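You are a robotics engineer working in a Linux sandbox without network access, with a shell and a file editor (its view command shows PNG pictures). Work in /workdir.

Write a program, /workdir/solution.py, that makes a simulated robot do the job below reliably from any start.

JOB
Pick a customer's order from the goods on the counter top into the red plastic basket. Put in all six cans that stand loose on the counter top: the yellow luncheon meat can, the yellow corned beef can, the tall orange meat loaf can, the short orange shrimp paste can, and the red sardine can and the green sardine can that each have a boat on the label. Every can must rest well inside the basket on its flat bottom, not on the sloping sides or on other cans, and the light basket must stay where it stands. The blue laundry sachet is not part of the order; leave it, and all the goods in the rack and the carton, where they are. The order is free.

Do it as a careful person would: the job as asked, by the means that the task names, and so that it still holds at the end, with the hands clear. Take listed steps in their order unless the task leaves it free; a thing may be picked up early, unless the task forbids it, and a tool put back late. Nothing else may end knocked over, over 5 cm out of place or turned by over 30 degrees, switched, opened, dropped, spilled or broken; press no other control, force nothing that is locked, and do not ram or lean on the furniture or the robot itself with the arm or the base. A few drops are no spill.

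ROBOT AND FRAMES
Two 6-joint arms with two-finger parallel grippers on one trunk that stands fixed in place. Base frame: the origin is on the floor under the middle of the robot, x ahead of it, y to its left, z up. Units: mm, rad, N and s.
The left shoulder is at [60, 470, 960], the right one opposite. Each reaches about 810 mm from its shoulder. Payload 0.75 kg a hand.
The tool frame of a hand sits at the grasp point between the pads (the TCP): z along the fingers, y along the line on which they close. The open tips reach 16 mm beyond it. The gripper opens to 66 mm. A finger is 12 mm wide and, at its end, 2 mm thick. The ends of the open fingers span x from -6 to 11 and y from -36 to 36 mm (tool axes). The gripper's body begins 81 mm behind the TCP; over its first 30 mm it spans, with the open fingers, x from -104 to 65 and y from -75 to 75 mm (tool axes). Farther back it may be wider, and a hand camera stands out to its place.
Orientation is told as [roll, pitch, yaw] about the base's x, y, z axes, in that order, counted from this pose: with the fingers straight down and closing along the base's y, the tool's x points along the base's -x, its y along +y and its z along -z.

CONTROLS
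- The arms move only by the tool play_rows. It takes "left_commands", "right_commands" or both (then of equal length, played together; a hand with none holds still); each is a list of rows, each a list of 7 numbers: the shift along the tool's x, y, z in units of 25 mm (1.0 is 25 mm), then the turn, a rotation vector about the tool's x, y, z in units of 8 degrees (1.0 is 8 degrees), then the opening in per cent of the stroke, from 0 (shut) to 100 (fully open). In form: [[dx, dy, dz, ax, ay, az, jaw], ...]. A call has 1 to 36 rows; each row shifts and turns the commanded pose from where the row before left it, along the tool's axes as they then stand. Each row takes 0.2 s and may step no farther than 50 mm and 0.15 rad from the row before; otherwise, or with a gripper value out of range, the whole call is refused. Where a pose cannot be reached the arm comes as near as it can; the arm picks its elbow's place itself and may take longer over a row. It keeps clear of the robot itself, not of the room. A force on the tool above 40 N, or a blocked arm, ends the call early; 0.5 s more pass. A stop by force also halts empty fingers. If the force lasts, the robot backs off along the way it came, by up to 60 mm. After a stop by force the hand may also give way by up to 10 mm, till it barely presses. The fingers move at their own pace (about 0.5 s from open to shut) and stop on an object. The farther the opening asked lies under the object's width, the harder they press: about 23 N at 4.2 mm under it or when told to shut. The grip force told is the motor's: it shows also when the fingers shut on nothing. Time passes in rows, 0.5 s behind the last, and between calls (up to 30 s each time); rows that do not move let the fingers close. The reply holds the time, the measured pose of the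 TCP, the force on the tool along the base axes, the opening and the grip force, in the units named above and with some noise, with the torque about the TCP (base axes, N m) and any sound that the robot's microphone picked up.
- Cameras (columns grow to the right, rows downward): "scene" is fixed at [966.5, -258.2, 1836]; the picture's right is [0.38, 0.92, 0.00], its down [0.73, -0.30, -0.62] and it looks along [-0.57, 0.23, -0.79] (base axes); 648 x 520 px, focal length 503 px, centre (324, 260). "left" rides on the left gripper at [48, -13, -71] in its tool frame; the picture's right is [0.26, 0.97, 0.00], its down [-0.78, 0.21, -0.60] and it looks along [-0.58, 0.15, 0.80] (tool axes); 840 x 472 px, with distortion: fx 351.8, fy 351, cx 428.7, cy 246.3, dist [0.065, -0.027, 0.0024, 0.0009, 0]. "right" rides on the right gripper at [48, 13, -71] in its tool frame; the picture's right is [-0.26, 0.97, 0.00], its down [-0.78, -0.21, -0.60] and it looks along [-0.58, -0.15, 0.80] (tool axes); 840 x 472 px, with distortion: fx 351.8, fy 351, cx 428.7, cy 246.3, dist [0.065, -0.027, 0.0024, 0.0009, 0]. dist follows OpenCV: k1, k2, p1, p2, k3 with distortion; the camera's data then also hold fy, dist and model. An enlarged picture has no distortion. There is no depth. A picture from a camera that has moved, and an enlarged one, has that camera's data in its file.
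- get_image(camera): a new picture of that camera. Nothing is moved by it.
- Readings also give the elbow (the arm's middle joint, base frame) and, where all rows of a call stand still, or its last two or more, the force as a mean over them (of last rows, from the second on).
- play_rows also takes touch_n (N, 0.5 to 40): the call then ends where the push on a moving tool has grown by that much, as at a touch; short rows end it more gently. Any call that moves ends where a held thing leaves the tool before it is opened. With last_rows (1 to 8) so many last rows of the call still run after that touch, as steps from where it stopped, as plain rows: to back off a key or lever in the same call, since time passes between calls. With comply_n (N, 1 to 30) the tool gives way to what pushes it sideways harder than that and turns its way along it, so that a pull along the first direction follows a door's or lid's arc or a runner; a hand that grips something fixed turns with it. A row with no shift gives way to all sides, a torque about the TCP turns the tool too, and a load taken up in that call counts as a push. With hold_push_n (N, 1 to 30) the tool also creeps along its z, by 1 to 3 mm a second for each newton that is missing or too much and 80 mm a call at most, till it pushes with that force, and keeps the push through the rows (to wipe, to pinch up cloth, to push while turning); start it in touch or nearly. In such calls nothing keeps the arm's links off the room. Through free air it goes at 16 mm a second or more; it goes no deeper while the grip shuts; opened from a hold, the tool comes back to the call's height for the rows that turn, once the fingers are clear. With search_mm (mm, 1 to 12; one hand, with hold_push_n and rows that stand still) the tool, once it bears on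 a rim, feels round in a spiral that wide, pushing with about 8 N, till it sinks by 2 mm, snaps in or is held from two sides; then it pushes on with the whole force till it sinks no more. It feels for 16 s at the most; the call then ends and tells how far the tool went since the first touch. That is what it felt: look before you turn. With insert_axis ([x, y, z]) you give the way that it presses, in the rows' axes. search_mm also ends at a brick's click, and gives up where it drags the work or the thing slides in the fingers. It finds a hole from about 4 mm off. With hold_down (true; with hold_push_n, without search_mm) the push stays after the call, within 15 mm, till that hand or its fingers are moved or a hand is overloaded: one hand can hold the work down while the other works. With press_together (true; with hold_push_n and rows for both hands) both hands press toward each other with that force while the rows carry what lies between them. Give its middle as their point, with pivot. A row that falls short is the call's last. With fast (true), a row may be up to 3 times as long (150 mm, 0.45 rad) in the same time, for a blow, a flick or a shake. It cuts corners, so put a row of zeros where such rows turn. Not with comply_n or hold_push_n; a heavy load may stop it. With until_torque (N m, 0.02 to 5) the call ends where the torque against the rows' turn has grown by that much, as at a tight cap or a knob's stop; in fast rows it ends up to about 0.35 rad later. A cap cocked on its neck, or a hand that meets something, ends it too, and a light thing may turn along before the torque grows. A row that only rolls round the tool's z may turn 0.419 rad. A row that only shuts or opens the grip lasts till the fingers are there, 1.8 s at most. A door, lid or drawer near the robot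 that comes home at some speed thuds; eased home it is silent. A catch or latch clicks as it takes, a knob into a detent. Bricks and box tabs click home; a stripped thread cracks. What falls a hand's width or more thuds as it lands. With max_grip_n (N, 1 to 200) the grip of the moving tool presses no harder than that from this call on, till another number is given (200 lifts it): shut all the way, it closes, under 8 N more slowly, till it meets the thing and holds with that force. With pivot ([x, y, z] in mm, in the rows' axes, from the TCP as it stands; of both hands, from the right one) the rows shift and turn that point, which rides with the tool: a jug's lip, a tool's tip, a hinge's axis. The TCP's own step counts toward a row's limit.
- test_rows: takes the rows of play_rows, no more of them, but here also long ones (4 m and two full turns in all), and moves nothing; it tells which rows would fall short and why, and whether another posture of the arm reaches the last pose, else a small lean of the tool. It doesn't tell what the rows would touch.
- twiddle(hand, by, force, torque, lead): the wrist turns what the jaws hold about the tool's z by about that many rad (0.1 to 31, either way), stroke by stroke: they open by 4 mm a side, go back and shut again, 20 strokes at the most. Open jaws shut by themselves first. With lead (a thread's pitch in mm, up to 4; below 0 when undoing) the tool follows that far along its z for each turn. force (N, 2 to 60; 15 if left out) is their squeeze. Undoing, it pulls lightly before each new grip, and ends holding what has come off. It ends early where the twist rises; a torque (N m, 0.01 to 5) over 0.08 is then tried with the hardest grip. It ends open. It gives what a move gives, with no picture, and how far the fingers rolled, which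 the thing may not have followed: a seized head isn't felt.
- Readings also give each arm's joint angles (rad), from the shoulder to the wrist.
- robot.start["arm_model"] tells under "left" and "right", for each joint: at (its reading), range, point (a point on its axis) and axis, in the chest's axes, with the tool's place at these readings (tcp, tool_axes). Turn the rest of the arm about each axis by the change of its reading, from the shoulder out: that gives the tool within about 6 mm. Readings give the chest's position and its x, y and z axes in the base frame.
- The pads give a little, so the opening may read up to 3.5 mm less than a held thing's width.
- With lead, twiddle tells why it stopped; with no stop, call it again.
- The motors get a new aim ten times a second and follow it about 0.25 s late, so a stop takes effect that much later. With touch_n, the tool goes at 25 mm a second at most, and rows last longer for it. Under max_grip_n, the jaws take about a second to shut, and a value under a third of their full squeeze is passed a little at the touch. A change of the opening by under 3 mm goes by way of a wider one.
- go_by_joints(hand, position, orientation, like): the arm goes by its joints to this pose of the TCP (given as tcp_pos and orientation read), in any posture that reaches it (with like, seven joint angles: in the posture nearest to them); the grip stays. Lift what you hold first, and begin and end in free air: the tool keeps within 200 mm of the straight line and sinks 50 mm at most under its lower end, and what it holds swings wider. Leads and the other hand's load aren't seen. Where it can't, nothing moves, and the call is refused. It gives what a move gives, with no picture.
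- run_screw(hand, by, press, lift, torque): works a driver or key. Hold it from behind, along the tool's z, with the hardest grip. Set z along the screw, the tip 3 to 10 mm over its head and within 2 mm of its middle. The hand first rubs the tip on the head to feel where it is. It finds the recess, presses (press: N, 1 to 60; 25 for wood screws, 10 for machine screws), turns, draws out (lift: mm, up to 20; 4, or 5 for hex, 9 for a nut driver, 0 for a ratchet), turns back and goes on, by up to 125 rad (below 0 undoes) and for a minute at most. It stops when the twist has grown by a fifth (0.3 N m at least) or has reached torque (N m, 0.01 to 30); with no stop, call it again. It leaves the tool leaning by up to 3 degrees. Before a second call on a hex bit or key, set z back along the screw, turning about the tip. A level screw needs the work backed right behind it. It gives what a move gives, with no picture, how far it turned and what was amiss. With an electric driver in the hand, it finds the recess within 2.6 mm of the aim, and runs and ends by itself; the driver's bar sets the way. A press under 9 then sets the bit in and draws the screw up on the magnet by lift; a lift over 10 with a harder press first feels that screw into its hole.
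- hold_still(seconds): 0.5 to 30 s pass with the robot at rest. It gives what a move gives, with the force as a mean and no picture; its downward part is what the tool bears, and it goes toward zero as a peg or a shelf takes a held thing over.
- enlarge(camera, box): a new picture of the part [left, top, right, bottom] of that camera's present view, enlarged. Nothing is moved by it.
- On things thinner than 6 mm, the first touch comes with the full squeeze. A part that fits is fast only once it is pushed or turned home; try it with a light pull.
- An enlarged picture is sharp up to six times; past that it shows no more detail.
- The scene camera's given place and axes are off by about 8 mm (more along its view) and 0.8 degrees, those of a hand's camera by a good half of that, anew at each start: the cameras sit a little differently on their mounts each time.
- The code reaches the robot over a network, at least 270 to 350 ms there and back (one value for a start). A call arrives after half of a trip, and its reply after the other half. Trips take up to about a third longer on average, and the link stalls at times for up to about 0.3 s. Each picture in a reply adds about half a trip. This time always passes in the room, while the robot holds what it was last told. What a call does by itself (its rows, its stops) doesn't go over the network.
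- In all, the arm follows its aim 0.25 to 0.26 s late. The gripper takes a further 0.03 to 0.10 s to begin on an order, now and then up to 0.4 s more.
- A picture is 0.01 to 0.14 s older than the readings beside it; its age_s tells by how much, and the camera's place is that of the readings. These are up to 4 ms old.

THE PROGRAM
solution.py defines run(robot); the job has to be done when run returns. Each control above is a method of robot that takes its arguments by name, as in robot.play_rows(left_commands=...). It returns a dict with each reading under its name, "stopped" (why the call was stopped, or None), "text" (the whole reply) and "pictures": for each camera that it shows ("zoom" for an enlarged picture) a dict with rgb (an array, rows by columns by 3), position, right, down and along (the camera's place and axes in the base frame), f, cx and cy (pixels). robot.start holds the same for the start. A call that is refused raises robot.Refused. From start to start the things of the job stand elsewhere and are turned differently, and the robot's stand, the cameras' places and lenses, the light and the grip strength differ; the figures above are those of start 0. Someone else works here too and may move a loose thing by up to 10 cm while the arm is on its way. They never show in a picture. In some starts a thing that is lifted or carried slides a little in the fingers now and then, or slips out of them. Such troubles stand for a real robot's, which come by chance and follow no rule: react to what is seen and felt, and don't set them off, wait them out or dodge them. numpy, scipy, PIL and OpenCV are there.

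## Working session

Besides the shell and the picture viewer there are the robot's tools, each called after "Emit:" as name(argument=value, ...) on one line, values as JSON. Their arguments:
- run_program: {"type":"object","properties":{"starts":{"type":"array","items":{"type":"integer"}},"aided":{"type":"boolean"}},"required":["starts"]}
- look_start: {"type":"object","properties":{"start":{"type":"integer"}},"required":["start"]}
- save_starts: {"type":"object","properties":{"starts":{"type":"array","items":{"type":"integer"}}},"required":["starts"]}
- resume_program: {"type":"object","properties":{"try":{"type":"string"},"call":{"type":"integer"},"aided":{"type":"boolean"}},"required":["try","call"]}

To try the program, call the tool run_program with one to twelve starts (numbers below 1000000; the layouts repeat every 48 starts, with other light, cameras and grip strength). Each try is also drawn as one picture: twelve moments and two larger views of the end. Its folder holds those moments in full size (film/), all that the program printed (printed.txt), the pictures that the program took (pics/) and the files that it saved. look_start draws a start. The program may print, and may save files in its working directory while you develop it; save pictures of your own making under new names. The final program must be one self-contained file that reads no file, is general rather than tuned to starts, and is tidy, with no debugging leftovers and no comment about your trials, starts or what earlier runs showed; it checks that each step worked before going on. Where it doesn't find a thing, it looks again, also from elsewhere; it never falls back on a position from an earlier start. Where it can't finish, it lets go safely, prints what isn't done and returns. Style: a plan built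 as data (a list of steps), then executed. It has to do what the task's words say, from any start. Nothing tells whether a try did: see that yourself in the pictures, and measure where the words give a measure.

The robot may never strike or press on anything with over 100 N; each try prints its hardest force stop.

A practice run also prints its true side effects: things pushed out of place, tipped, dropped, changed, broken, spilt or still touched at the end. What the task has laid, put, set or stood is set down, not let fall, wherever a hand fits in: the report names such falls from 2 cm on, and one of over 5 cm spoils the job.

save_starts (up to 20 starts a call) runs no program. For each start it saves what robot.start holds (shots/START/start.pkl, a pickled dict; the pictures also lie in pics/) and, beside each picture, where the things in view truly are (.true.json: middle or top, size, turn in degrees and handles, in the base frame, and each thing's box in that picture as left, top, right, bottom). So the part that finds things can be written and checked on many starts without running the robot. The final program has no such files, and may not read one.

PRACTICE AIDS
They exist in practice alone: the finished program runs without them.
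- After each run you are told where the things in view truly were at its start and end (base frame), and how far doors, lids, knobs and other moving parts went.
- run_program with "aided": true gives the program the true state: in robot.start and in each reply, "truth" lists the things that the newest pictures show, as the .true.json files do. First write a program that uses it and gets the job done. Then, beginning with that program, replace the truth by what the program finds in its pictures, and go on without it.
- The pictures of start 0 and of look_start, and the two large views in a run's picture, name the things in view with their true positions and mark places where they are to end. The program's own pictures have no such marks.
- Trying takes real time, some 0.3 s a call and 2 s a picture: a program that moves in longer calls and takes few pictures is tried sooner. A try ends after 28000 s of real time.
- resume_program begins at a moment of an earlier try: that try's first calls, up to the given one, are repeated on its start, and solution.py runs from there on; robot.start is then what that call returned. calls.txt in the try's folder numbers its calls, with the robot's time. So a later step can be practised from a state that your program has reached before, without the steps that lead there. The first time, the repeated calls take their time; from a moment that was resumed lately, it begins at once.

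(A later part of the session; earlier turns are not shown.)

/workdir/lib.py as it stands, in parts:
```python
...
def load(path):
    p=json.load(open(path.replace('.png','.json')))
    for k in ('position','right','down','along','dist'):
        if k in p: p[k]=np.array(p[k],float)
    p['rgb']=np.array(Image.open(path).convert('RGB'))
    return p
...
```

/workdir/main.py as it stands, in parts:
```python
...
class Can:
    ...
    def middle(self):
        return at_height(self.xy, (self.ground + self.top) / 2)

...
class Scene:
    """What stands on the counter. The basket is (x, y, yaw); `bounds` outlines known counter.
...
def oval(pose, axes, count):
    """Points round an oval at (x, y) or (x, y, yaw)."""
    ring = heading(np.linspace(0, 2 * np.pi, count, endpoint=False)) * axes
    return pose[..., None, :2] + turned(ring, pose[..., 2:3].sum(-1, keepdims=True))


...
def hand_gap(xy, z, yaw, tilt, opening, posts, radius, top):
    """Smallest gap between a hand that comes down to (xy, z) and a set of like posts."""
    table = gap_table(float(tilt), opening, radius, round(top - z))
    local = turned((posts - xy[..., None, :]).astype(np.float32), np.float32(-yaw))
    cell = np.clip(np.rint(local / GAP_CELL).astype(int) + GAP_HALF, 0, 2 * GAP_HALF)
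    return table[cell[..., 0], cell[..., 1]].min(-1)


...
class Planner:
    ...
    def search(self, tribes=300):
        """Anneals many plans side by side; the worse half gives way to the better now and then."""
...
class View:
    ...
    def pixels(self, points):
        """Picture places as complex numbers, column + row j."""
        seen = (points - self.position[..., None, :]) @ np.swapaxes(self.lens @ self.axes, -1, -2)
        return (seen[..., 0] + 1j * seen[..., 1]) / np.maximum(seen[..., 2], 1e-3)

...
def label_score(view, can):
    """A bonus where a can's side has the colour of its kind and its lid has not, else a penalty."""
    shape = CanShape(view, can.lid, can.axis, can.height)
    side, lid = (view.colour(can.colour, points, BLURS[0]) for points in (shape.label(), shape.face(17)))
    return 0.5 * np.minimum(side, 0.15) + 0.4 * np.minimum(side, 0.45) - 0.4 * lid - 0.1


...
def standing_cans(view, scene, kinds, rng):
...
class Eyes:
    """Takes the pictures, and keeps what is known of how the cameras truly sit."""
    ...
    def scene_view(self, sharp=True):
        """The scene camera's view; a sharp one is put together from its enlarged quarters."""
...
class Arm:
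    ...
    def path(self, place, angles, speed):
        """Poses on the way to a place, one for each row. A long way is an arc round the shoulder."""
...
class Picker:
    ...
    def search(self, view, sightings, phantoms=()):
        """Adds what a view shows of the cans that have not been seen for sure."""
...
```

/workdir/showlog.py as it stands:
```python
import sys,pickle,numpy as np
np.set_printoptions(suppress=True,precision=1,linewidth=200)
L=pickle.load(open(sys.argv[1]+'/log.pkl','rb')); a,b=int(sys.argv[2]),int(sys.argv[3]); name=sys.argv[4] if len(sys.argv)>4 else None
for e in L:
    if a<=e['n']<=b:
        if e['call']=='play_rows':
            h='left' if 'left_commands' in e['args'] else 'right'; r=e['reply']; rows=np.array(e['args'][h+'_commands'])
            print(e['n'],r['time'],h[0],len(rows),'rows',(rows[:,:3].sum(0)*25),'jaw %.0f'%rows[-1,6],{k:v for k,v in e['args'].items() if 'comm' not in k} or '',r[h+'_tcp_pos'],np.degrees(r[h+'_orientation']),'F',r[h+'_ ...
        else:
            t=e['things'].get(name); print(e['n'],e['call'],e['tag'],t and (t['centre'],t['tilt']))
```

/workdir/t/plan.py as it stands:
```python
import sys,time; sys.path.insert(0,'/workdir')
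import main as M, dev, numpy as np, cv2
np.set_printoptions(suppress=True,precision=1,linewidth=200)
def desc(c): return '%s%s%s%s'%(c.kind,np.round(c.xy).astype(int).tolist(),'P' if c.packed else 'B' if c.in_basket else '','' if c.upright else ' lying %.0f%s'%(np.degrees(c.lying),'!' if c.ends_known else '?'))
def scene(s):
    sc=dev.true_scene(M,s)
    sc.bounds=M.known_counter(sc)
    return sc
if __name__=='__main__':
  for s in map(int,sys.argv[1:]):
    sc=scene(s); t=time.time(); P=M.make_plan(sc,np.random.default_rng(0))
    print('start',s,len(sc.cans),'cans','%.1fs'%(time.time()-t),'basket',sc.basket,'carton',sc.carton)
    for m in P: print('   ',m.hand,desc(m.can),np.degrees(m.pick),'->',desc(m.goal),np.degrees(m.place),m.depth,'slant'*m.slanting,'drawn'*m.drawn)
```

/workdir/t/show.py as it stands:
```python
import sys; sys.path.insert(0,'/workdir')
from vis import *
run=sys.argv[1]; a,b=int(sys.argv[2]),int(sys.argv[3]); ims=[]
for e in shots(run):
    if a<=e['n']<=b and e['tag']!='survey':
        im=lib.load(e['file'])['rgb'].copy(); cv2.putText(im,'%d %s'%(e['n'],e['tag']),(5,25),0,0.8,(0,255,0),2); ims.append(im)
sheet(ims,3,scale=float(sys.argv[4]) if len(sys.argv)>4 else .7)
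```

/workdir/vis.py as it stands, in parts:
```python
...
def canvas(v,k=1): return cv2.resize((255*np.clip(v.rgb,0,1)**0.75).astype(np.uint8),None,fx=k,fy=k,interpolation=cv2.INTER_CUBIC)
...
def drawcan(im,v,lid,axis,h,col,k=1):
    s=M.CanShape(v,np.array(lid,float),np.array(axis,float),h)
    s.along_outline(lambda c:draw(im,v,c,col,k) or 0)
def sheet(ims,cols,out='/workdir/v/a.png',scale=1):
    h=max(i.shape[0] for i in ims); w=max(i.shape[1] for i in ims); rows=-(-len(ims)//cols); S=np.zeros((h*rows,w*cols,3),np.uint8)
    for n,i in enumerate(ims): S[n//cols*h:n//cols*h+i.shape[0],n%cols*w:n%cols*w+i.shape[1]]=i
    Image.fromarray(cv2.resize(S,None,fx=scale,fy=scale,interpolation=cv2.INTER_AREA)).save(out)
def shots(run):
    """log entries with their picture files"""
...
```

```bash
cd /workdir && grep -vE "^   (loc|load|shut)" runs/022_start19/notes.txt | cut -c1-230; echo; grep -vE "^   (loc|load|shut|open)" runs/022_start22/notes.txt | cut -c1-230
```

```text
  look_at 11 [527.4  58.2] left
  look_at 15 [527.4  58.2] right
FIX 20 basket [506.  58.] 34 (array([511.,  56.]), 35.0) carton [805.2 356.9] [805. 350.] sachet [710.7  22.1] shift [-21.4  -0.1 -18.6] drift {'left': array([ 1.3, -5.5,  0. ]), 'right': array([-1.3,  5.5,  0. ])} twist [array([-
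  look_at 25 [ 599.  -240.2] None
  look_at 29 [506.  58.] None
  look_at 33 [380.  50.] None
  look_at 37 [380. 300.] None
  look_at 41 [ 380. -200.] None
  look_at 45 [380. 550.] None
  look_at 49 [ 380. -450.] None
  look_at 53 [600.  50.] None
  look_at 57 [600. 300.] None
  look_at 61 [600. 550.] None
  look_at 65 [ 600. -450.] None
SURVEY 69 t190 cpu54 green[408, -183] e5; yellow[421, 292] e8; short[390, -357] e223; red[596, 370] e8; yellow[483, 514] e5 | scores [0.91, 0.81, 0.77, 0.75, 0.63]
PLAN 69 cpu70 [('r', 'short', 'short[404, -104]'), ('l', 'short', 'short[524, 25]P'), ('l', 'yellow', 'yellow[578, 70]P'), ('l', 'yellow', 'yellow[521, 106]P'), ('l', 'red', 'red[452, 73]P'), ('r', 'green', 'green[455, 7]P')]
MOVE 69 t190 right short[390, -357] [ 0. 53.  0.] -> short[404, -104] [-10.  53.   0.] depth 14.0 0.0  
   STOP 97 stopped in row 9 (right hand): the force on the tool passed its limit at 40 N (the readings are from after the stop); the commanded pose is now the measured one []
!! 98 Trouble: the short can landed on something.
   open 104 place [ 402.  -339.7  944.7] err [0.3 0.9 1.9] F [ 3.1 -1.4  6.6]
  look_at 114 [ 599.3 -240.7] None
SURVEY 118 t312 cpu105 yellow[421, 292] e8; short[383, -359] e230; red[595, 370] e8; green[397, -134] e5; yellow[483, 513] e5 | scores [0.92, 0.88, 0.85, 0.83, 0.74]
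PLAN 118 cpu114 [('r', 'short', 'short[548, 31]P'), ('l', 'green', 'green[578, 94]P'), ('l', 'yellow', 'yellow[485, -2]P'), ('l', 'yellow', 'yellow[506, 97]P'), ('l', 'red', 'red[443, 52]P')]
MOVE 118 t312 right short[383, -359] [20. 41.  0.] -> short[548, 31]P [20. 41.  0.] depth 14.0 0.0  
!! 131 Trouble: the right hand does not see the short can.
SURVEY 140 t361 cpu135 green[397, -134] e5; yellow[421, 292] e8; red[595, 370] e8; orange[414, -352] e5; yellow[483, 513] e5; short[582, -250] e6 | scores [0.93, 0.92, 0.85, 0.76, 0.74, 0.72]
PLAN 140 cpu148 [('r', 'short', 'short[563, 43]P'), ('l', 'green', 'green[578, 106]P'), ('l', 'yellow', 'yellow[509, 1]P'), ('l', 'red', 'red[515, 88]P'), ('l', 'yellow', 'yellow[452, 79]P'), ('r', 'orange', 'orange[440, 13]P')]
MOVE 140 t361 right short[582, -250] [20. 47.  0.] -> short[563, 43]P [30. 47.  0.] depth 14.0 0.0  
   STOP 155 stopped in row 11 (right hand): the held thing left the tool; the commanded pose is now the measured one []
!! 156 Trouble: the can slipped out of the fingers.
   open 156 place [ 591.   -66.5 1017. ] err [-0.9 -1.1 -9.4] F [-13.6 -12.1  -5. ]
  look_at 166 [591.  -66.5] None
  look_at 170 [ 382.8 -359.3] None
SURVEY 174 t457 cpu167 green[397, -134] e5; yellow[421, 292] e8; orange[414, -352] e5; red[595, 370] e8; yellow[483, 513] e5; short[612, -56] lying 83! e4 TILT90 | scores [0.93, 0.91, 0.85, 0.84, 0.73, 0.61]
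PLAN 174 cpu187 [('r', 'orange', 'orange[404, 172]'), ('l', 'orange', 'orange[581, 94]P'), ('l', 'green', 'green[551, 25]P'), ('l', 'yellow', 'yellow[476, -5]P'), ('l', 'yellow', 'yellow[497, 58]P'), ('l', 'red', 'red[515, 118]P')
MOVE 174 t457 right orange[414, -352] [-30.  53.   0.] -> orange[404, 172] [40. 53.  0.] depth 14.0 0.0  
   open 193 place [396.1 172.8 925.7] err [-2.6  2.4 15.2] F [ 8.9 27.4  2.6]
SURVEY 204 t538 cpu207 green[397, -134] e5; yellow[421, 292] e8; orange[403, 171] e7; red[595, 370] e8; short[604, -56] lying 85! e6 TILT90; yellow[483, 513] e5 | scores [0.92, 0.91, 0.89, 0.84, 0.76, 0.73]
PLAN 204 cpu214 [('r', 'short', 'short[404, -320] lying -60!')]
MOVE 204 t538 right short[604, -56] lying 85! [101.3  45.8 -22. ] -> short[404, -320] lying -60! [-60.  48.   0.] depth 27.0 8.0 slant 
!! 227 Trouble: the fingers could not be set round the short can.
SURVEY 237 t615 cpu237 green[397, -134] e5; yellow[421, 292] e8; orange[403, 171] e7; red[595, 370] e8; short[607, -55] lying 84! e6 TILT90; yellow[483, 513] e5 | scores [0.93, 0.91, 0.89, 0.84, 0.78, 0.73]
PLAN 237 cpu240 [('r', 'short', 'short[404, -320] lying -60!')]
MOVE 237 t615 right short[607, -55] lying 84! [-80.  -32.6  28.5] -> short[404, -320] lying -60! [120. -36.   0.] depth 27.0 8.0 slant 
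   STOP 252 None [('right hand out of reach, approached as far as the arm can', 'row 31 (row 31: joint 5 at its end (1 is at the shoulder); short by 7.0 mm and 0.122 rad)')]
   open 259 place [ 391.2 -290.1  941.9] err [1.1 0.6 3.3] F [4.  4.4 9.7]
SURVEY 270 t695 cpu257 green[397, -134] e5; yellow[421, 292] e8; orange[403, 171] e7; red[595, 370] e8; short[403, -314] lying -61! e5 TILT90; yellow[483, 513] e5 | scores [0.93, 0.91, 0.89, 0.85, 0.78, 0.74]
PLAN 270 cpu273 [('r', 'short', 'short[554, 31]P'), ('l', 'yellow', 'yellow[581, 94]P'), ('l', 'green', 'green[482, -8]P'), ('l', 'red', 'red[494, 58]P'), ('l', 'yellow', 'yellow[434, 40]P'), ('l', 'orange', 'orange[515, 118]P')]
PLAN 270 cpu273 [('r', 'short', 'short[428, -260]'), ('r', 'short', 'short[554, 31]P'), ('l', 'yellow', 'yellow[581, 94]P'), ('l', 'green', 'green[482, -8]P'), ('l', 'red', 'red[494, 58]P'), ('l', 'yellow', 'yellow[434, 40]P'), ('
MOVE 270 t695 right short[403, -314] lying -61! [-60.3 -37.    1.5] -> short[428, -260] [ 0. 53.  0.] depth 20.0 0.0 slant 
   open 290 place [ 426.7 -252.1  914.8] err [0.6 1.1 3.6] F [2.3 1.5 6.9]
SURVEY 301 t778 cpu289 green[397, -134] e5; yellow[421, 292] e8; orange[403, 171] e7; short[434, -250] e5; red[595, 370] e8; yellow[483, 513] e5 | scores [0.93, 0.92, 0.89, 0.86, 0.85, 0.73]
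PLAN 301 cpu304 [('r', 'short', 'short[551, 25]P'), ('l', 'green', 'green[581, 91]P'), ('l', 'red', 'red[482, -5]P'), ('l', 'yellow', 'yellow[494, 58]P'), ('l', 'yellow', 'yellow[515, 118]P'), ('l', 'orange', 'orange[434, 40]P')]
MOVE 301 t778 right short[434, -250] [30. 41.  0.] -> short[551, 25]P [20. 41.  0.] depth 14.0 0.0  
   open 323 place [554.5  23.  930.2] err [ 1.2  0.4 15.1] F [12.8 17.4 18.4]
SURVEY 334 t857 cpu321 short[557, 19]P e7; orange[403, 171] e7; green[397, -134] e5; yellow[421, 292] e8; red[595, 370] e8; yellow[483, 513] e5 | scores [1.09, 0.95, 0.93, 0.92, 0.85, 0.73]
PLAN 334 cpu330 [('l', 'green', 'green[492, -14]P'), ('l', 'yellow', 'yellow[594, 73]P'), ('l', 'red', 'red[504, 55]P'), ('l', 'yellow', 'yellow[444, 34]P'), ('l', 'orange', 'orange[537, 109]P')]
MOVE 334 t857 left green[397, -134] [-40.  53.   0.] -> green[492, -14]P [-80.  53.   0.] depth 14.0 0.0  
   open 356 place [497.4 -21.3 927.9] err [ 0.3 -1.8  8. ] F [10.8 -6.7 11.4]
SURVEY 366 t926 cpu347 short[557, 19]P e7; green[487, -20]P e7; orange[403, 171] e7; yellow[421, 292] e8; red[595, 370] e8; yellow[483, 513] e5 | scores [1.11, 0.97, 0.95, 0.91, 0.84, 0.73]
PLAN 366 cpu355 [('l', 'yellow', 'yellow[594, 73]P'), ('l', 'orange', 'orange[501, 52]P'), ('l', 'red', 'red[531, 106]P'), ('l', 'yellow', 'yellow[444, 34]P')]
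MOVE 366 t926 left yellow[421, 292] [-30.  47.   0.] -> yellow[594, 73]P [-10.  47.   0.] depth 14.0 0.0  
   STOP 385 stopped in row 4 (left hand): the force on the tool passed its limit at 40 N (the readings are from after the stop); the commanded pose is now the measured one []
   STOP 388 stopped in row 3 (left hand): the force on the tool passed its limit at 40 N (the readings are from after the stop); the commanded pose is now the measured one []
   open 392 place [600.1  74.3 924.5] err [0.6 1.  5.2] F [ 17.2 -17.7   6.1]
   STOP 396 stopped in row 1 (left hand): the force on the tool passed its limit at 40 N (the readings are from after the stop); the commanded pose is now the measured one []
SURVEY 405 t1004 cpu372 yellow[597, 75]P e5; short[557, 19]P e7; green[487, -20]P e7; orange[403, 171] e7; red[595, 370] e8; yellow[483, 513] e5 | scores [1.12, 1.11, 1.02, 0.95, 0.84, 0.73]
MOVE 405 t1004 left orange[403, 171] [-40.  28.   0.] -> orange[501, 52]P [-60.  28.   0.] depth 14.0 0.0  
   open 426 place [505.9  46.2 926.3] err [2.2 0.8 8.1] F [ 21.6 -17.7   6.5]
SURVEY 437 t1061 cpu386 yellow[597, 75]P e5; short[557, 19]P e7; green[487, -20]P e7; orange[503, 50]P e4; red[595, 370] e8; yellow[483, 513] e5 | scores [1.1, 1.07, 1.02, 1.02, 0.84, 0.73]
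MOVE 437 t1061 left red[595, 370] [-10.  28.   0.] -> red[531, 106]P [-80.  28.   0.] depth 14.0 0.0  
   open 457 place [532.9 102.2 927.1] err [0.  1.4 7.4] F [ 30.  -16.6  11.7]
SURVEY 468 t1119 cpu400 short[557, 19]P e7; yellow[597, 75]P e5; orange[503, 50]P e4; green[487, -20]P e7; red[523, 108]P e8; yellow[483, 513] e5 | scores [1.08, 1.07, 1.03, 1.02, 0.98, 0.73]
PLAN 468 cpu405 [('l', 'yellow', 'yellow[444, 34]P')]
MOVE 468 t1119 left yellow[483, 513] [10. 20.  0.] -> yellow[444, 34]P [-20.  20.   0.] depth 14.0 0.0  
   open 489 place [448.4  30.8 923.3] err [ 0.1 -0.2  4.9] F [ 18.3 -23.2   9.3]
SURVEY 500 t1186 cpu420 short[557, 19]P e7; yellow[597, 75]P e5; red[523, 108]P e8; green[487, -20]P e7; orange[503, 50]P e4; yellow[446, 34]P e3 | scores [1.1, 1.08, 1.03, 1.0, 0.97, 0.89]
PLAN 500 cpu420 []
END t1186 calls 500 cpu 420 [('short', 19.8, 0, 923.0), ('yellow', 10.8, 0, 923.0), ('green', 7.5, 0, 923.0), ('red', 7.2, 0, 923.0), ('yellow', 9.5, 0, 923.0), ('orange', 48.9, 0, 923.0)]

  look_at 11 [472.5 154.9] left
  look_at 15 [472.5 154.9] right
FIX 20 basket [477.9 148. ] 91 (array([481., 147.]), 88.0) carton [757.4 406.3] [755. 400.] sachet [734.  91.] shift [ 5.5 -6.9 -1.5] drift {'left': array([ 1. , -0.3,  0. ]), 'right': array([-1. ,  0.3,  0. ])} twist [array([-1. 
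  look_at 25 [388.1 341.5] None
SURVEY 29 t65 cpu29 red[525, 395] e8; short[619, -144] e1; orange[512, -123] e1; green[366, -52] e2; yellow[421, 429] e8; yellow[388, 340] e6 | scores [0.81, 0.74, 0.74, 0.68, 0.67, 0.61]
PLAN 29 cpu56 [('r', 'short', 'short[596, 4]'), ('l', 'short', 'short[523, 112]P'), ('l', 'yellow', 'yellow[475, 64]P'), ('l', 'red', 'red[436, 184]P'), ('l', 'green', 'green[481, 232]P'), ('r', 'orange', 'orange[368, -20]'), ('l'
MOVE 29 t65 right short[619, -144] [70. 47.  0.] -> short[596, 4] [50. 47.  0.] depth 14.0 0.0  
   STOP 47 stopped in row 3 (right hand): the force on the tool passed its limit at 40 N (the readings are from after the stop); the commanded pose is now the measured one []
   STOP 53 stopped in row 1 (right hand): the force on the tool passed its limit at 40 N (the readings are from after the stop); the commanded pose is now the measured one []
  look_at 63 [387.9 339.8] None
SURVEY 67 t169 cpu75 red[525, 396] e8; orange[512, -123] e1; short[596, 4] e3; green[366, -52] e2; yellow[421, 428] e8; yellow[392, 338] e3 | scores [0.91, 0.84, 0.8, 0.79, 0.77, 0.76]
MOVE 67 t169 left short[596, 4] [-40.  41.   0.] -> short[523, 112]P [-30.  41.   0.] depth 14.0 0.0  
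!! 69 Trouble: the left hand does not see the short can.
  look_at 76 [391.7 337.8] None
  look_at 80 [596.2   4.2] None
  look_at 84 [362.1 404.6] None
  look_at 88 [477.9 148. ] None
  look_at 92 [380.  50.] None
  look_at 96 [ 556.1 -172.7] None
  look_at 100 [ 380. -200.] None
SURVEY 104 t265 cpu105 red[525, 396] e8; orange[512, -123] e1; green[366, -52] e2; yellow[421, 428] e8; yellow[390, 339] e4; short[598, 4] e2 | scores [0.91, 0.84, 0.78, 0.77, 0.75, 0.72]
PLAN 104 cpu121 [('r', 'orange', 'orange[500, -104]'), ('l', 'orange', 'orange[481, 229]P'), ('r', 'short', 'short[476, -104]'), ('l', 'short', 'short[523, 112]P'), ('l', 'green', 'green[481, 61]P'), ('l', 'yellow', 'yellow[520, 1
MOVE 104 t265 right orange[512, -123] [40. 28.  0.] -> orange[500, -104] [40. 28.  0.] depth 14.0 0.0  
  look_at 132 [390.4 338.6] None
  look_at 136 [597.9   4.1] None
  look_at 140 [ 513.1 -148.2] None
SURVEY 144 t368 cpu148 short[599, 5] e2; red[525, 396] e8; orange[499, -105] e1; green[366, -52] e2; yellow[421, 429] e8; yellow[391, 338] e3 | scores [0.91, 0.91, 0.85, 0.78, 0.77, 0.75]
MOVE 144 t368 left orange[500, -104] [-50.  53.   0.] -> orange[481, 229]P [60. 53.  0.] depth 14.0 0.0  
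  look_at 175 [598.9   4.8] None
  look_at 179 [390.8 337.8] None
  look_at 183 [477.9 148. ] None
  look_at 187 [380.  50.] None
  look_at 191 [ 380. -200.] None
SURVEY 195 t494 cpu190 red[525, 396] e8; orange[481, 228]P e4; short[599, 6] e3; green[366, -52] e2; yellow[391, 338] e3; yellow[421, 429] e8 | scores [0.91, 0.88, 0.84, 0.78, 0.77, 0.76]
MOVE 195 t494 right short[598, 4] [60. 53.  0.] -> short[476, -104] [60. 53.  0.] depth 14.0 0.0  
  look_at 224 [391.1 338.5] None
SURVEY 228 t561 cpu210 red[525, 396] e8; short[477, -103] e1; orange[481, 228]P e4; green[366, -52] e2; yellow[421, 429] e8; yellow[391, 339] e3 | scores [0.91, 0.88, 0.88, 0.78, 0.76, 0.75]
MOVE 228 t561 left short[476, -104] [-60.  41.   0.] -> short[523, 112]P [ 0. 41.  0.] depth 14.0 0.0  
  look_at 258 [391.  338.5] None
SURVEY 262 t628 cpu228 red[525, 396] e8; orange[481, 228]P e4; green[366, -52] e2; yellow[393, 338] e1; yellow[421, 429] e8; short[525, 112]P e3 | scores [0.91, 0.87, 0.78, 0.77, 0.76, 0.7]
MOVE 262 t628 left green[366, -52] [-50.  35.   0.] -> green[481, 61]P [-90.  35.   0.] depth 14.0 0.0  
  look_at 293 [393.2 338.4] None
SURVEY 297 t692 cpu246 green[481, 58]P e3; red[525, 396] e8; orange[481, 228]P e4; yellow[421, 429] e8; yellow[392, 339] e2; short[525, 112]P e3 | scores [0.98, 0.91, 0.87, 0.76, 0.76, 0.7]
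MOVE 297 t692 left yellow[390, 339] [-10.  28.   0.] -> yellow[520, 178]P [-50.  28.   0.] depth 14.0 0.0  
SURVEY 329 t742 cpu263 green[481, 58]P e3; red[525, 396] e8; orange[481, 228]P e4; yellow[421, 428] e8; yellow[513, 181]P e7; short[525, 112]P e3 | scores [0.97, 0.91, 0.87, 0.77, 0.75, 0.65]
PLAN 329 cpu269 [('l', 'yellow', 'yellow[436, 175]P'), ('l', 'red', 'red[442, 109]P')]
MOVE 329 t742 left yellow[421, 428] [-10.  10.   0.] -> yellow[436, 175]P [10. 10.  0.] depth 14.0 0.0  
SURVEY 358 t803 cpu285 green[481, 58]P e3; red[525, 396] e8; orange[481, 228]P e4; yellow[438, 175]P e0; yellow[513, 181]P e7; short[525, 112]P e3 | scores [0.94, 0.9, 0.87, 0.85, 0.8, 0.65]
MOVE 358 t803 left red[525, 396] [-10.  20.   0.] -> red[442, 109]P [-90.  20.   0.] depth 14.0 0.0  
SURVEY 388 t858 cpu299 green[481, 58]P e3; orange[481, 228]P e4; yellow[438, 175]P e0; red[444, 109]P e2; yellow[513, 181]P e7; short[525, 112]P e3 | scores [0.92, 0.87, 0.87, 0.87, 0.82, 0.63]
PLAN 388 cpu299 []
END t858 calls 388 cpu 299 [('short', 13.2, 0, 923.0), ('yellow', 22.4, 0, 923.0), ('green', 10.0, 0, 923.0), ('red', 22.0, 0, 923.0), ('yellow', 17.1, 0, 923.0), ('orange', 16.9, 0, 923.0)]
```

```bash
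cd /workdir && cat > t/bmove.py <<'EOF'
import sys,pickle,numpy as np
for run in sys.argv[1:]:
    L=pickle.load(open(run+'/log.pkl','rb')); last=None; out=[]
    for e in L:
        b=e['things'].get('basket')
        if b:
            now=(*b['centre'],b['yaw'])
            if now!=last: out.append((e['n'],e['tag'],now)); last=now
    print(run,out)
EOF
python t/bmove.py runs/022_start19 runs/022_start17 runs/022_start23; sed -n '/^MOVE 140/,/^SURVEY 174/p' runs/022_start19/notes.txt | cut -c1-220; python showlog.py runs/022_start19 150 157 | cut -c1-260
grep -h "   loc " runs/01[6-9]*/notes.txt runs/02*/notes.txt | awk '{print $3, $5}' | python -c "
import sys,numpy as np
R=[l.split() for l in sys.stdin]
for d in ('d11','d7','d4'):
    v=np.sort([float(r[1]) for r in R if r[0]==d]); print(d,len(v),v[:25])"
```

```text
runs/022_start19 [(1, '', (511.0, 56.0, 963.0, 35.0)), (194, '', (512.0, 55.0, 963.0, 35.0)), (321, '', (515.0, 48.0, 963.0, 35.0)), (323, '', (516.0, 47.0, 963.0, 35.0)), (324, '', (526.0, 45.0, 967.0, 31.0)), (325, '', (524.0, 43.0, 963.0, 31.0)), (356, '', (525.0, 43.0, 963.0, 31.0))]
runs/022_start17 [(1, '', (435.0, 22.0, 963.0, 96.0)), (92, '', (436.0, 23.0, 963.0, 96.0)), (126, '', (436.0, 22.0, 963.0, 96.0)), (127, '', (442.0, 15.0, 963.0, 96.0)), (128, '', (450.0, 14.0, 963.0, 95.0)), (130, '', (449.0, 14.0, 963.0, 95.0)), (131, '', (446.0, 21.0, 963.0, 93.0)), (167, '', (452.0, 24.0, 963.0, 93.0))]
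runs/022_start23 [(1, '', (408.0, -107.0, 963.0, -111.0)), (49, '', (410.0, -105.0, 963.0, -111.0))]
MOVE 140 t361 right short[582, -250] [20. 47.  0.] -> short[563, 43]P [30. 47.  0.] depth 14.0 0.0  
   loc 142 d11 clear 0.66 moved [ 6.  -3.8  2.1] lid-tcp [ 113.2   -6.2 -128.5] err [-2.1 -0.6 -0.4] ('seen-true', array([0.5, 5.1, 2.1]))
   loc 147 d7 clear 0.79 moved [-3.3 -6.3  7.6] lid-tcp [  6.6  -5.1 -23.4] err [-0.1  0.  -1.6] ('seen-true', array([-2.9, -1.2,  9.8]))
   loc 149 d4 clear 0.77 moved [ 0.5 -0.6 -0.2] lid-tcp [ 11.8  -1.6 -33. ] err [-0.2  0.8  1.8] ('seen-true', array([-2.4, -1.9,  9.6]))
   loc 151 d4 clear 0.69 moved [ 0.5 -0.8  0.3] lid-tcp [ 2.  -1.4 18.3] err [-2.2  0.5 -2.2] ('seen-true', array([-2.3, -2.8,  9.9]))
   shut 152 w 52.6 F [3.6 0.  7.4]
   load 154 clear 0.75 foot moved [-0.1  0.2 -0.5] axis [ 0.4 -0.2  0. ]  err [-0.7  0.8  3.4] w 52.6 ('true-read', array([ 3.1,  1.2, -9.9]), 'tilt', 1)
   STOP 155 stopped in row 11 (right hand): the held thing left the tool; the commanded pose is now the measured one []
!! 156 Trouble: the can slipped out of the fingers.
   open 156 place [ 591.   -66.5 1017. ] err [-0.9 -1.1 -9.4] F [-13.6 -12.1  -5. ]
  look_at 166 [591.  -66.5] None
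  look_at 170 [ 382.8 -359.3] None
SURVEY 174 t457 cpu167 green[397, -134] e5; yellow[421, 292] e8; orange[414, -352] e5; red[595, 370] e8; yellow[483, 513] e5; short[612, -56] lying 83! e4 TILT90 | scores [0.93, 0.91, 0.85, 0.84, 0.73, 0.61]
150 405.3 r 6 rows [44.7 -3.8 54.8] jaw 100  [582.5, -255.2, 965.6] [  2.9 -49.7  18.8] F [3.1, 2.7, 5.9] 66.1 
151 get_image locate None
152 408.7 r 2 rows [0. 0. 0.] jaw 0  [582.9, -256.2, 964.4] [  2.7 -49.8  18.4] F [3.6, 0.0, 7.4] 52.6 
153 410.9 r 6 rows [-111.1    4.6  -89. ] jaw 0  [583.8, -255.0, 1078.4] [  2.9 -50.6  18.5] F [0.2, 1.1, -10.8] 52.6 
154 get_image load None
155 415.4 r 15 rows [-34.4 278.6 106.9] jaw 0  [590.5, -65.8, 1061.0] [  2.3 -49.3  25.4] F [22.6, 19.2, 5.7] 0.2 stopped in row 11 (right hand): the held thing left the tool; the commanded pose is now th
156 go_by_joints  None
157 418.1 r 2 rows [-1.3 -0.  -1.5] jaw 100  [590.8, -66.5, 1050.9] [  1.8 -48.4  25.7] F [7.8, 6.6, 6.7] 65.9 
d11 202 [0.46 0.48 0.49 0.58 0.59 0.59 0.6  0.6  0.6  0.6  0.6  0.61 0.61 0.61
 0.62 0.62 0.62 0.62 0.62 0.62 0.62 0.63 0.63 0.63 0.63]
d7 180 [0.43 0.47 0.48 0.5  0.53 0.55 0.55 0.56 0.56 0.58 0.59 0.59 0.59 0.61
 0.62 0.62 0.62 0.62 0.62 0.62 0.62 0.62 0.62 0.63 0.63]
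d4 293 [0.3  0.37 0.41 0.43 0.46 0.48 0.48 0.49 0.51 0.56 0.56 0.57 0.57 0.58
 0.58 0.59 0.6  0.6  0.6  0.6  0.6  0.61 0.61 0.61 0.61]
```

```bash
cd /workdir && python - <<'EOF'
import sys; sys.path.insert(0,'/workdir/t')
from plan import *
z=M.FLOOR_Z+54-14
for b,xy,yaw,tilt in (((506,58,34),(551,25),20,41),((512,55,35),(560,17),20,41),((512,55,35),(560,17),20,46)):
    b=np.array([*b[:2],np.radians(b[2])])
    print([float(M.hand_gap(np.array(xy,float),z-dz,np.radians(yaw),np.radians(tilt),60.,M.oval(b,M.RIM_AXES,72),M.RIM_R,M.HANDLE_Z-3)) for dz in (0,5,10)])
EOF
sed -n '/^MOVE 301/,/^SURVEY 334/p' runs/022_start19/notes.txt | cut -c1-220; python showlog.py runs/022_start19 315 326 | cut -c1-200; python t/show.py runs/022_start19 314 323 0.9
```

```text
[-5.5118842124938965, -6.0763633251190186, -7.986544847488403]
[-10.155194342136383, -10.155194342136383, -10.582417368888855]
[-9.385788083076477, -11.735215425491333, -14.235215425491333]
MOVE 301 t778 right short[434, -250] [30. 41.  0.] -> short[551, 25]P [20. 41.  0.] depth 14.0 0.0  
   loc 303 d11 clear 0.73 moved [ 5.1 -1.4  1.3] lid-tcp [ 113.1   -3.7 -130.8] err [-2.2 -1.4  1.1] ('seen-true', array([-0. ,  7.6,  1.3]))
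   loc 308 d7 clear 0.79 moved [-2.4 -7.4  7.7] lid-tcp [  5.3  -5.7 -21.2] err [-1.3 -0.1  0. ] ('seen-true', array([-2.3, -0.3,  9.1]))
   loc 310 d4 clear 0.76 moved [ 0.7  0.3 -1. ] lid-tcp [  8.7  -0.5 -32.4] err [0.5 1.4 1.7] ('seen-true', array([-1.4, -0.2,  8.1]))
   loc 312 d4 clear 0.73 moved [ 0.8 -1.6  1. ] lid-tcp [ 2.2 -1.  16.2] err [-1.3 -0.4  0.5] ('seen-true', array([-0.9, -2. ,  9.2]))
   shut 313 w 52.6 F [ 0.4 -0.4  4.3]
   load 315 clear 0.78 foot moved [-0.5 -0.4 -0.3] axis [-0.   0.3  0. ]  err [ 0.4 -0.5  4.4] w 52.6 ('true-read', array([ 2.3, -1.4, -9.4]), 'tilt', 1)
   load 317 clear 0.85 foot moved [ 1.7  0.8 -8.6] axis [-2.3 -0.9 -0.4] TAKEN err [-0.4 -1.1  0.1] w 52.7 ('true-read', array([ 4.5, -6.5, -6.7]), 'tilt', 12)
   load 322 clear 0.86 foot moved [ 1.6  0.7 -0.2] axis [-2.5 -0.9 -0.1]  err [-2.6  1.   1.9] w 52.7 ('true-read', array([ 6.6, -6.3, -5.7]), 'tilt', 3)
   open 323 place [554.5  23.  930.2] err [ 1.2  0.4 15.1] F [12.8 17.4 18.4]
SURVEY 334 t857 cpu321 short[557, 19]P e7; orange[403, 171] e7; green[397, -134] e5; yellow[421, 292] e8; red[595, 370] e8; yellow[483, 513] e5 | scores [1.09, 0.95, 0.93, 0.92, 0.85, 0.73]
315 get_image load None
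316 831.2 r 15 rows [-136.4  197.9  169.3] jaw 0  [543.3, 19.9, 1072.1] [  2.9 -52.1  18.2] F [-18.1, -24.4, -8.9] 52.7 
317 get_image load None
318 get_image  None
319 837.0 r 2 rows [6.9 0.5 6.8] jaw 0  [543.3, 23.9, 1049.5] [  2.2 -51.   19.3] F [-11.1, -14.2, -10.3] 52.7 
320 838.6 r 3 rows [22.9 -4.3 20.3] jaw 0  [545.4, 22.6, 1036.9] [  3.  -48.8  18.6] F [-6.8, -8.6, -1.1] 52.7 
321 840.9 r 7 rows [31.3 -2.3 36.6] jaw 0  [549.3, 21.7, 985.7] [  2.9 -43.7  18.4] F [-21.2, -26.3, -6.7] 52.7 
322 get_image load None
323 844.4 r 5 rows [21.8 -1.  21.5] jaw 0  [552.1, 22.7, 974.2] [  1.7 -45.3  20.1] F [12.8, 17.4, 18.4] 52.7 
324 845.9 r 2 rows [0. 0. 0.] jaw 91  [551.9, 22.8, 973.9] [  1.5 -45.3  20.4] F [-6.5, -7.6, 6.5] 60.3 
325 848.1 r 7 rows [-97.    4.3 -93.1] jaw 91  [553.4, 20.2, 1064.2] [  3.6 -53.4  17.9] F [18.9, 24.0, 5.4] 60.4 
326 849.4 r 1 rows [-4.4 -0.2 -4.1] jaw 91  [553.2, 19.8, 1070.8] [  3.2 -54.3  18. ] F [4.0, 3.4, -4.8] 60.4 
```

```bash
cd /workdir && cat > t/conf.py <<'EOF'
import sys; sys.path.insert(0,'/workdir')
from vis import *
import re
def sharp(run,n):
    E=[e for e in shots(run) if e['n']>=n][:5]
    class R:
        def __init__(s): s.i=0
        def nxt(s,k): s.i+=1; return {'pictures':{k:lib.load(E[s.i-1]['file'])}}
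        def get_image(s,**k): return s.nxt('scene')
        def enlarge(s,**k): return s.nxt('zoom')
    ey=M.Eyes.__new__(M.Eyes); ey.robot=R(); fix=[l for l in open(f'/workdir/{run}/notes.txt') if l.startswith('FIX')][0]
    num=lambda key: np.array(re.search(key+r' \[([^\]]*)\]',fix).group(1).split(),float)
    ey.shift=num('shift'); b=np.r_[num('basket'),np.radians(float(re.search(r'basket \[[^\]]*\] (\S+)',fix).group(1)))]
    return ey.scene_view(),M.Scene(b,[],num('carton')),E[-1]
def first_survey(run): return [e['n'] for e in shots(run) if e['tag']=='survey'][0]
if __name__=='__main__':
  ims=[]
  for run in sys.argv[1:]:
    v,sc,e=sharp(run,first_survey(run)); S=sorted(M.standing_cans(v,sc,set(M.ORDER),rng),key=lambda s:-s.score); im=canvas(v,3)
    print(run,[(n,t['centre'][:2]) for n,t in e['things'].items() if n in('meat loaf can','shrimp paste can')])
    for s in S:
        if s.can.colour=='orange' and s.score>0.4:
            print('  ',s.can.kind,s.can.xy,'%.2f label %.2f'%(s.score,M.label_score(v,s.can)))
            p=v.pixels(s.can.middle[None])[0]*3; a=canvas(v,3); drawcan(a,v,s.can.lid,s.can.axis,s.can.height,(0,255,0),3)
            ims.append(a[int(p.imag)-150:int(p.imag)+150,max(int(p.real)-150,0):int(p.real)+150].copy())
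  sheet(ims,5)
EOF
python t/conf.py runs/022_start17 runs/022_start19
```

```text
runs/022_start17 [('shrimp paste can', [613.0, -242.0]), ('meat loaf can', [556.0, -387.0])]
   short [ 573.6 -415.5] 0.81 label 0.15
   orange [ 553.5 -382.9] 0.81 label 0.16
   short [ 609.3 -239. ] 0.80 label 0.14
   orange [ 373.  -359.8] 0.55 label -0.10
   orange [629.6 188.4] 0.55 label -0.10
   orange [406.3 219.7] 0.54 label -0.10
   short [651.7 178. ] 0.53 label -0.10
   orange [577.7 276.1] 0.52 label -0.10
   short [407.3 219. ] 0.48 label -0.10
   short [ 387.  -391.6] 0.48 label -0.10
   short [ 563.3 -398.8] 0.47 label -0.02
   short [597.2 269.1] 0.47 label -0.10
   short [578.2 275.8] 0.46 label -0.10
   short [418.2 212. ] 0.44 label -0.10
   short [ 552.2 -381. ] 0.42 label 0.01
   orange [ 586.9 -211.9] 0.41 label 0.05
runs/022_start19 [('shrimp paste can', [587.0, -253.0]), ('meat loaf can', [417.0, -347.0])]
   short [ 390.2 -356.9] 0.77 label 0.16
   orange [ 413.3 -343.4] 0.75 label 0.16
   short [ 582.4 -249.8] 0.71 label 0.08
   orange [ 407.5 -182.6] 0.65 label -0.10
   short [ 384.4 -189.1] 0.61 label -0.10
   orange [420.6 292.1] 0.57 label -0.09
   orange [595.6 369.6] 0.50 label -0.09
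   short [578.6 383.6] 0.48 label -0.09
   short [402.5 301.1] 0.47 label -0.10
   orange [ 599.  -240.2] 0.41 label 0.04
   orange [483.1 513.6] 0.41 label -0.10
```

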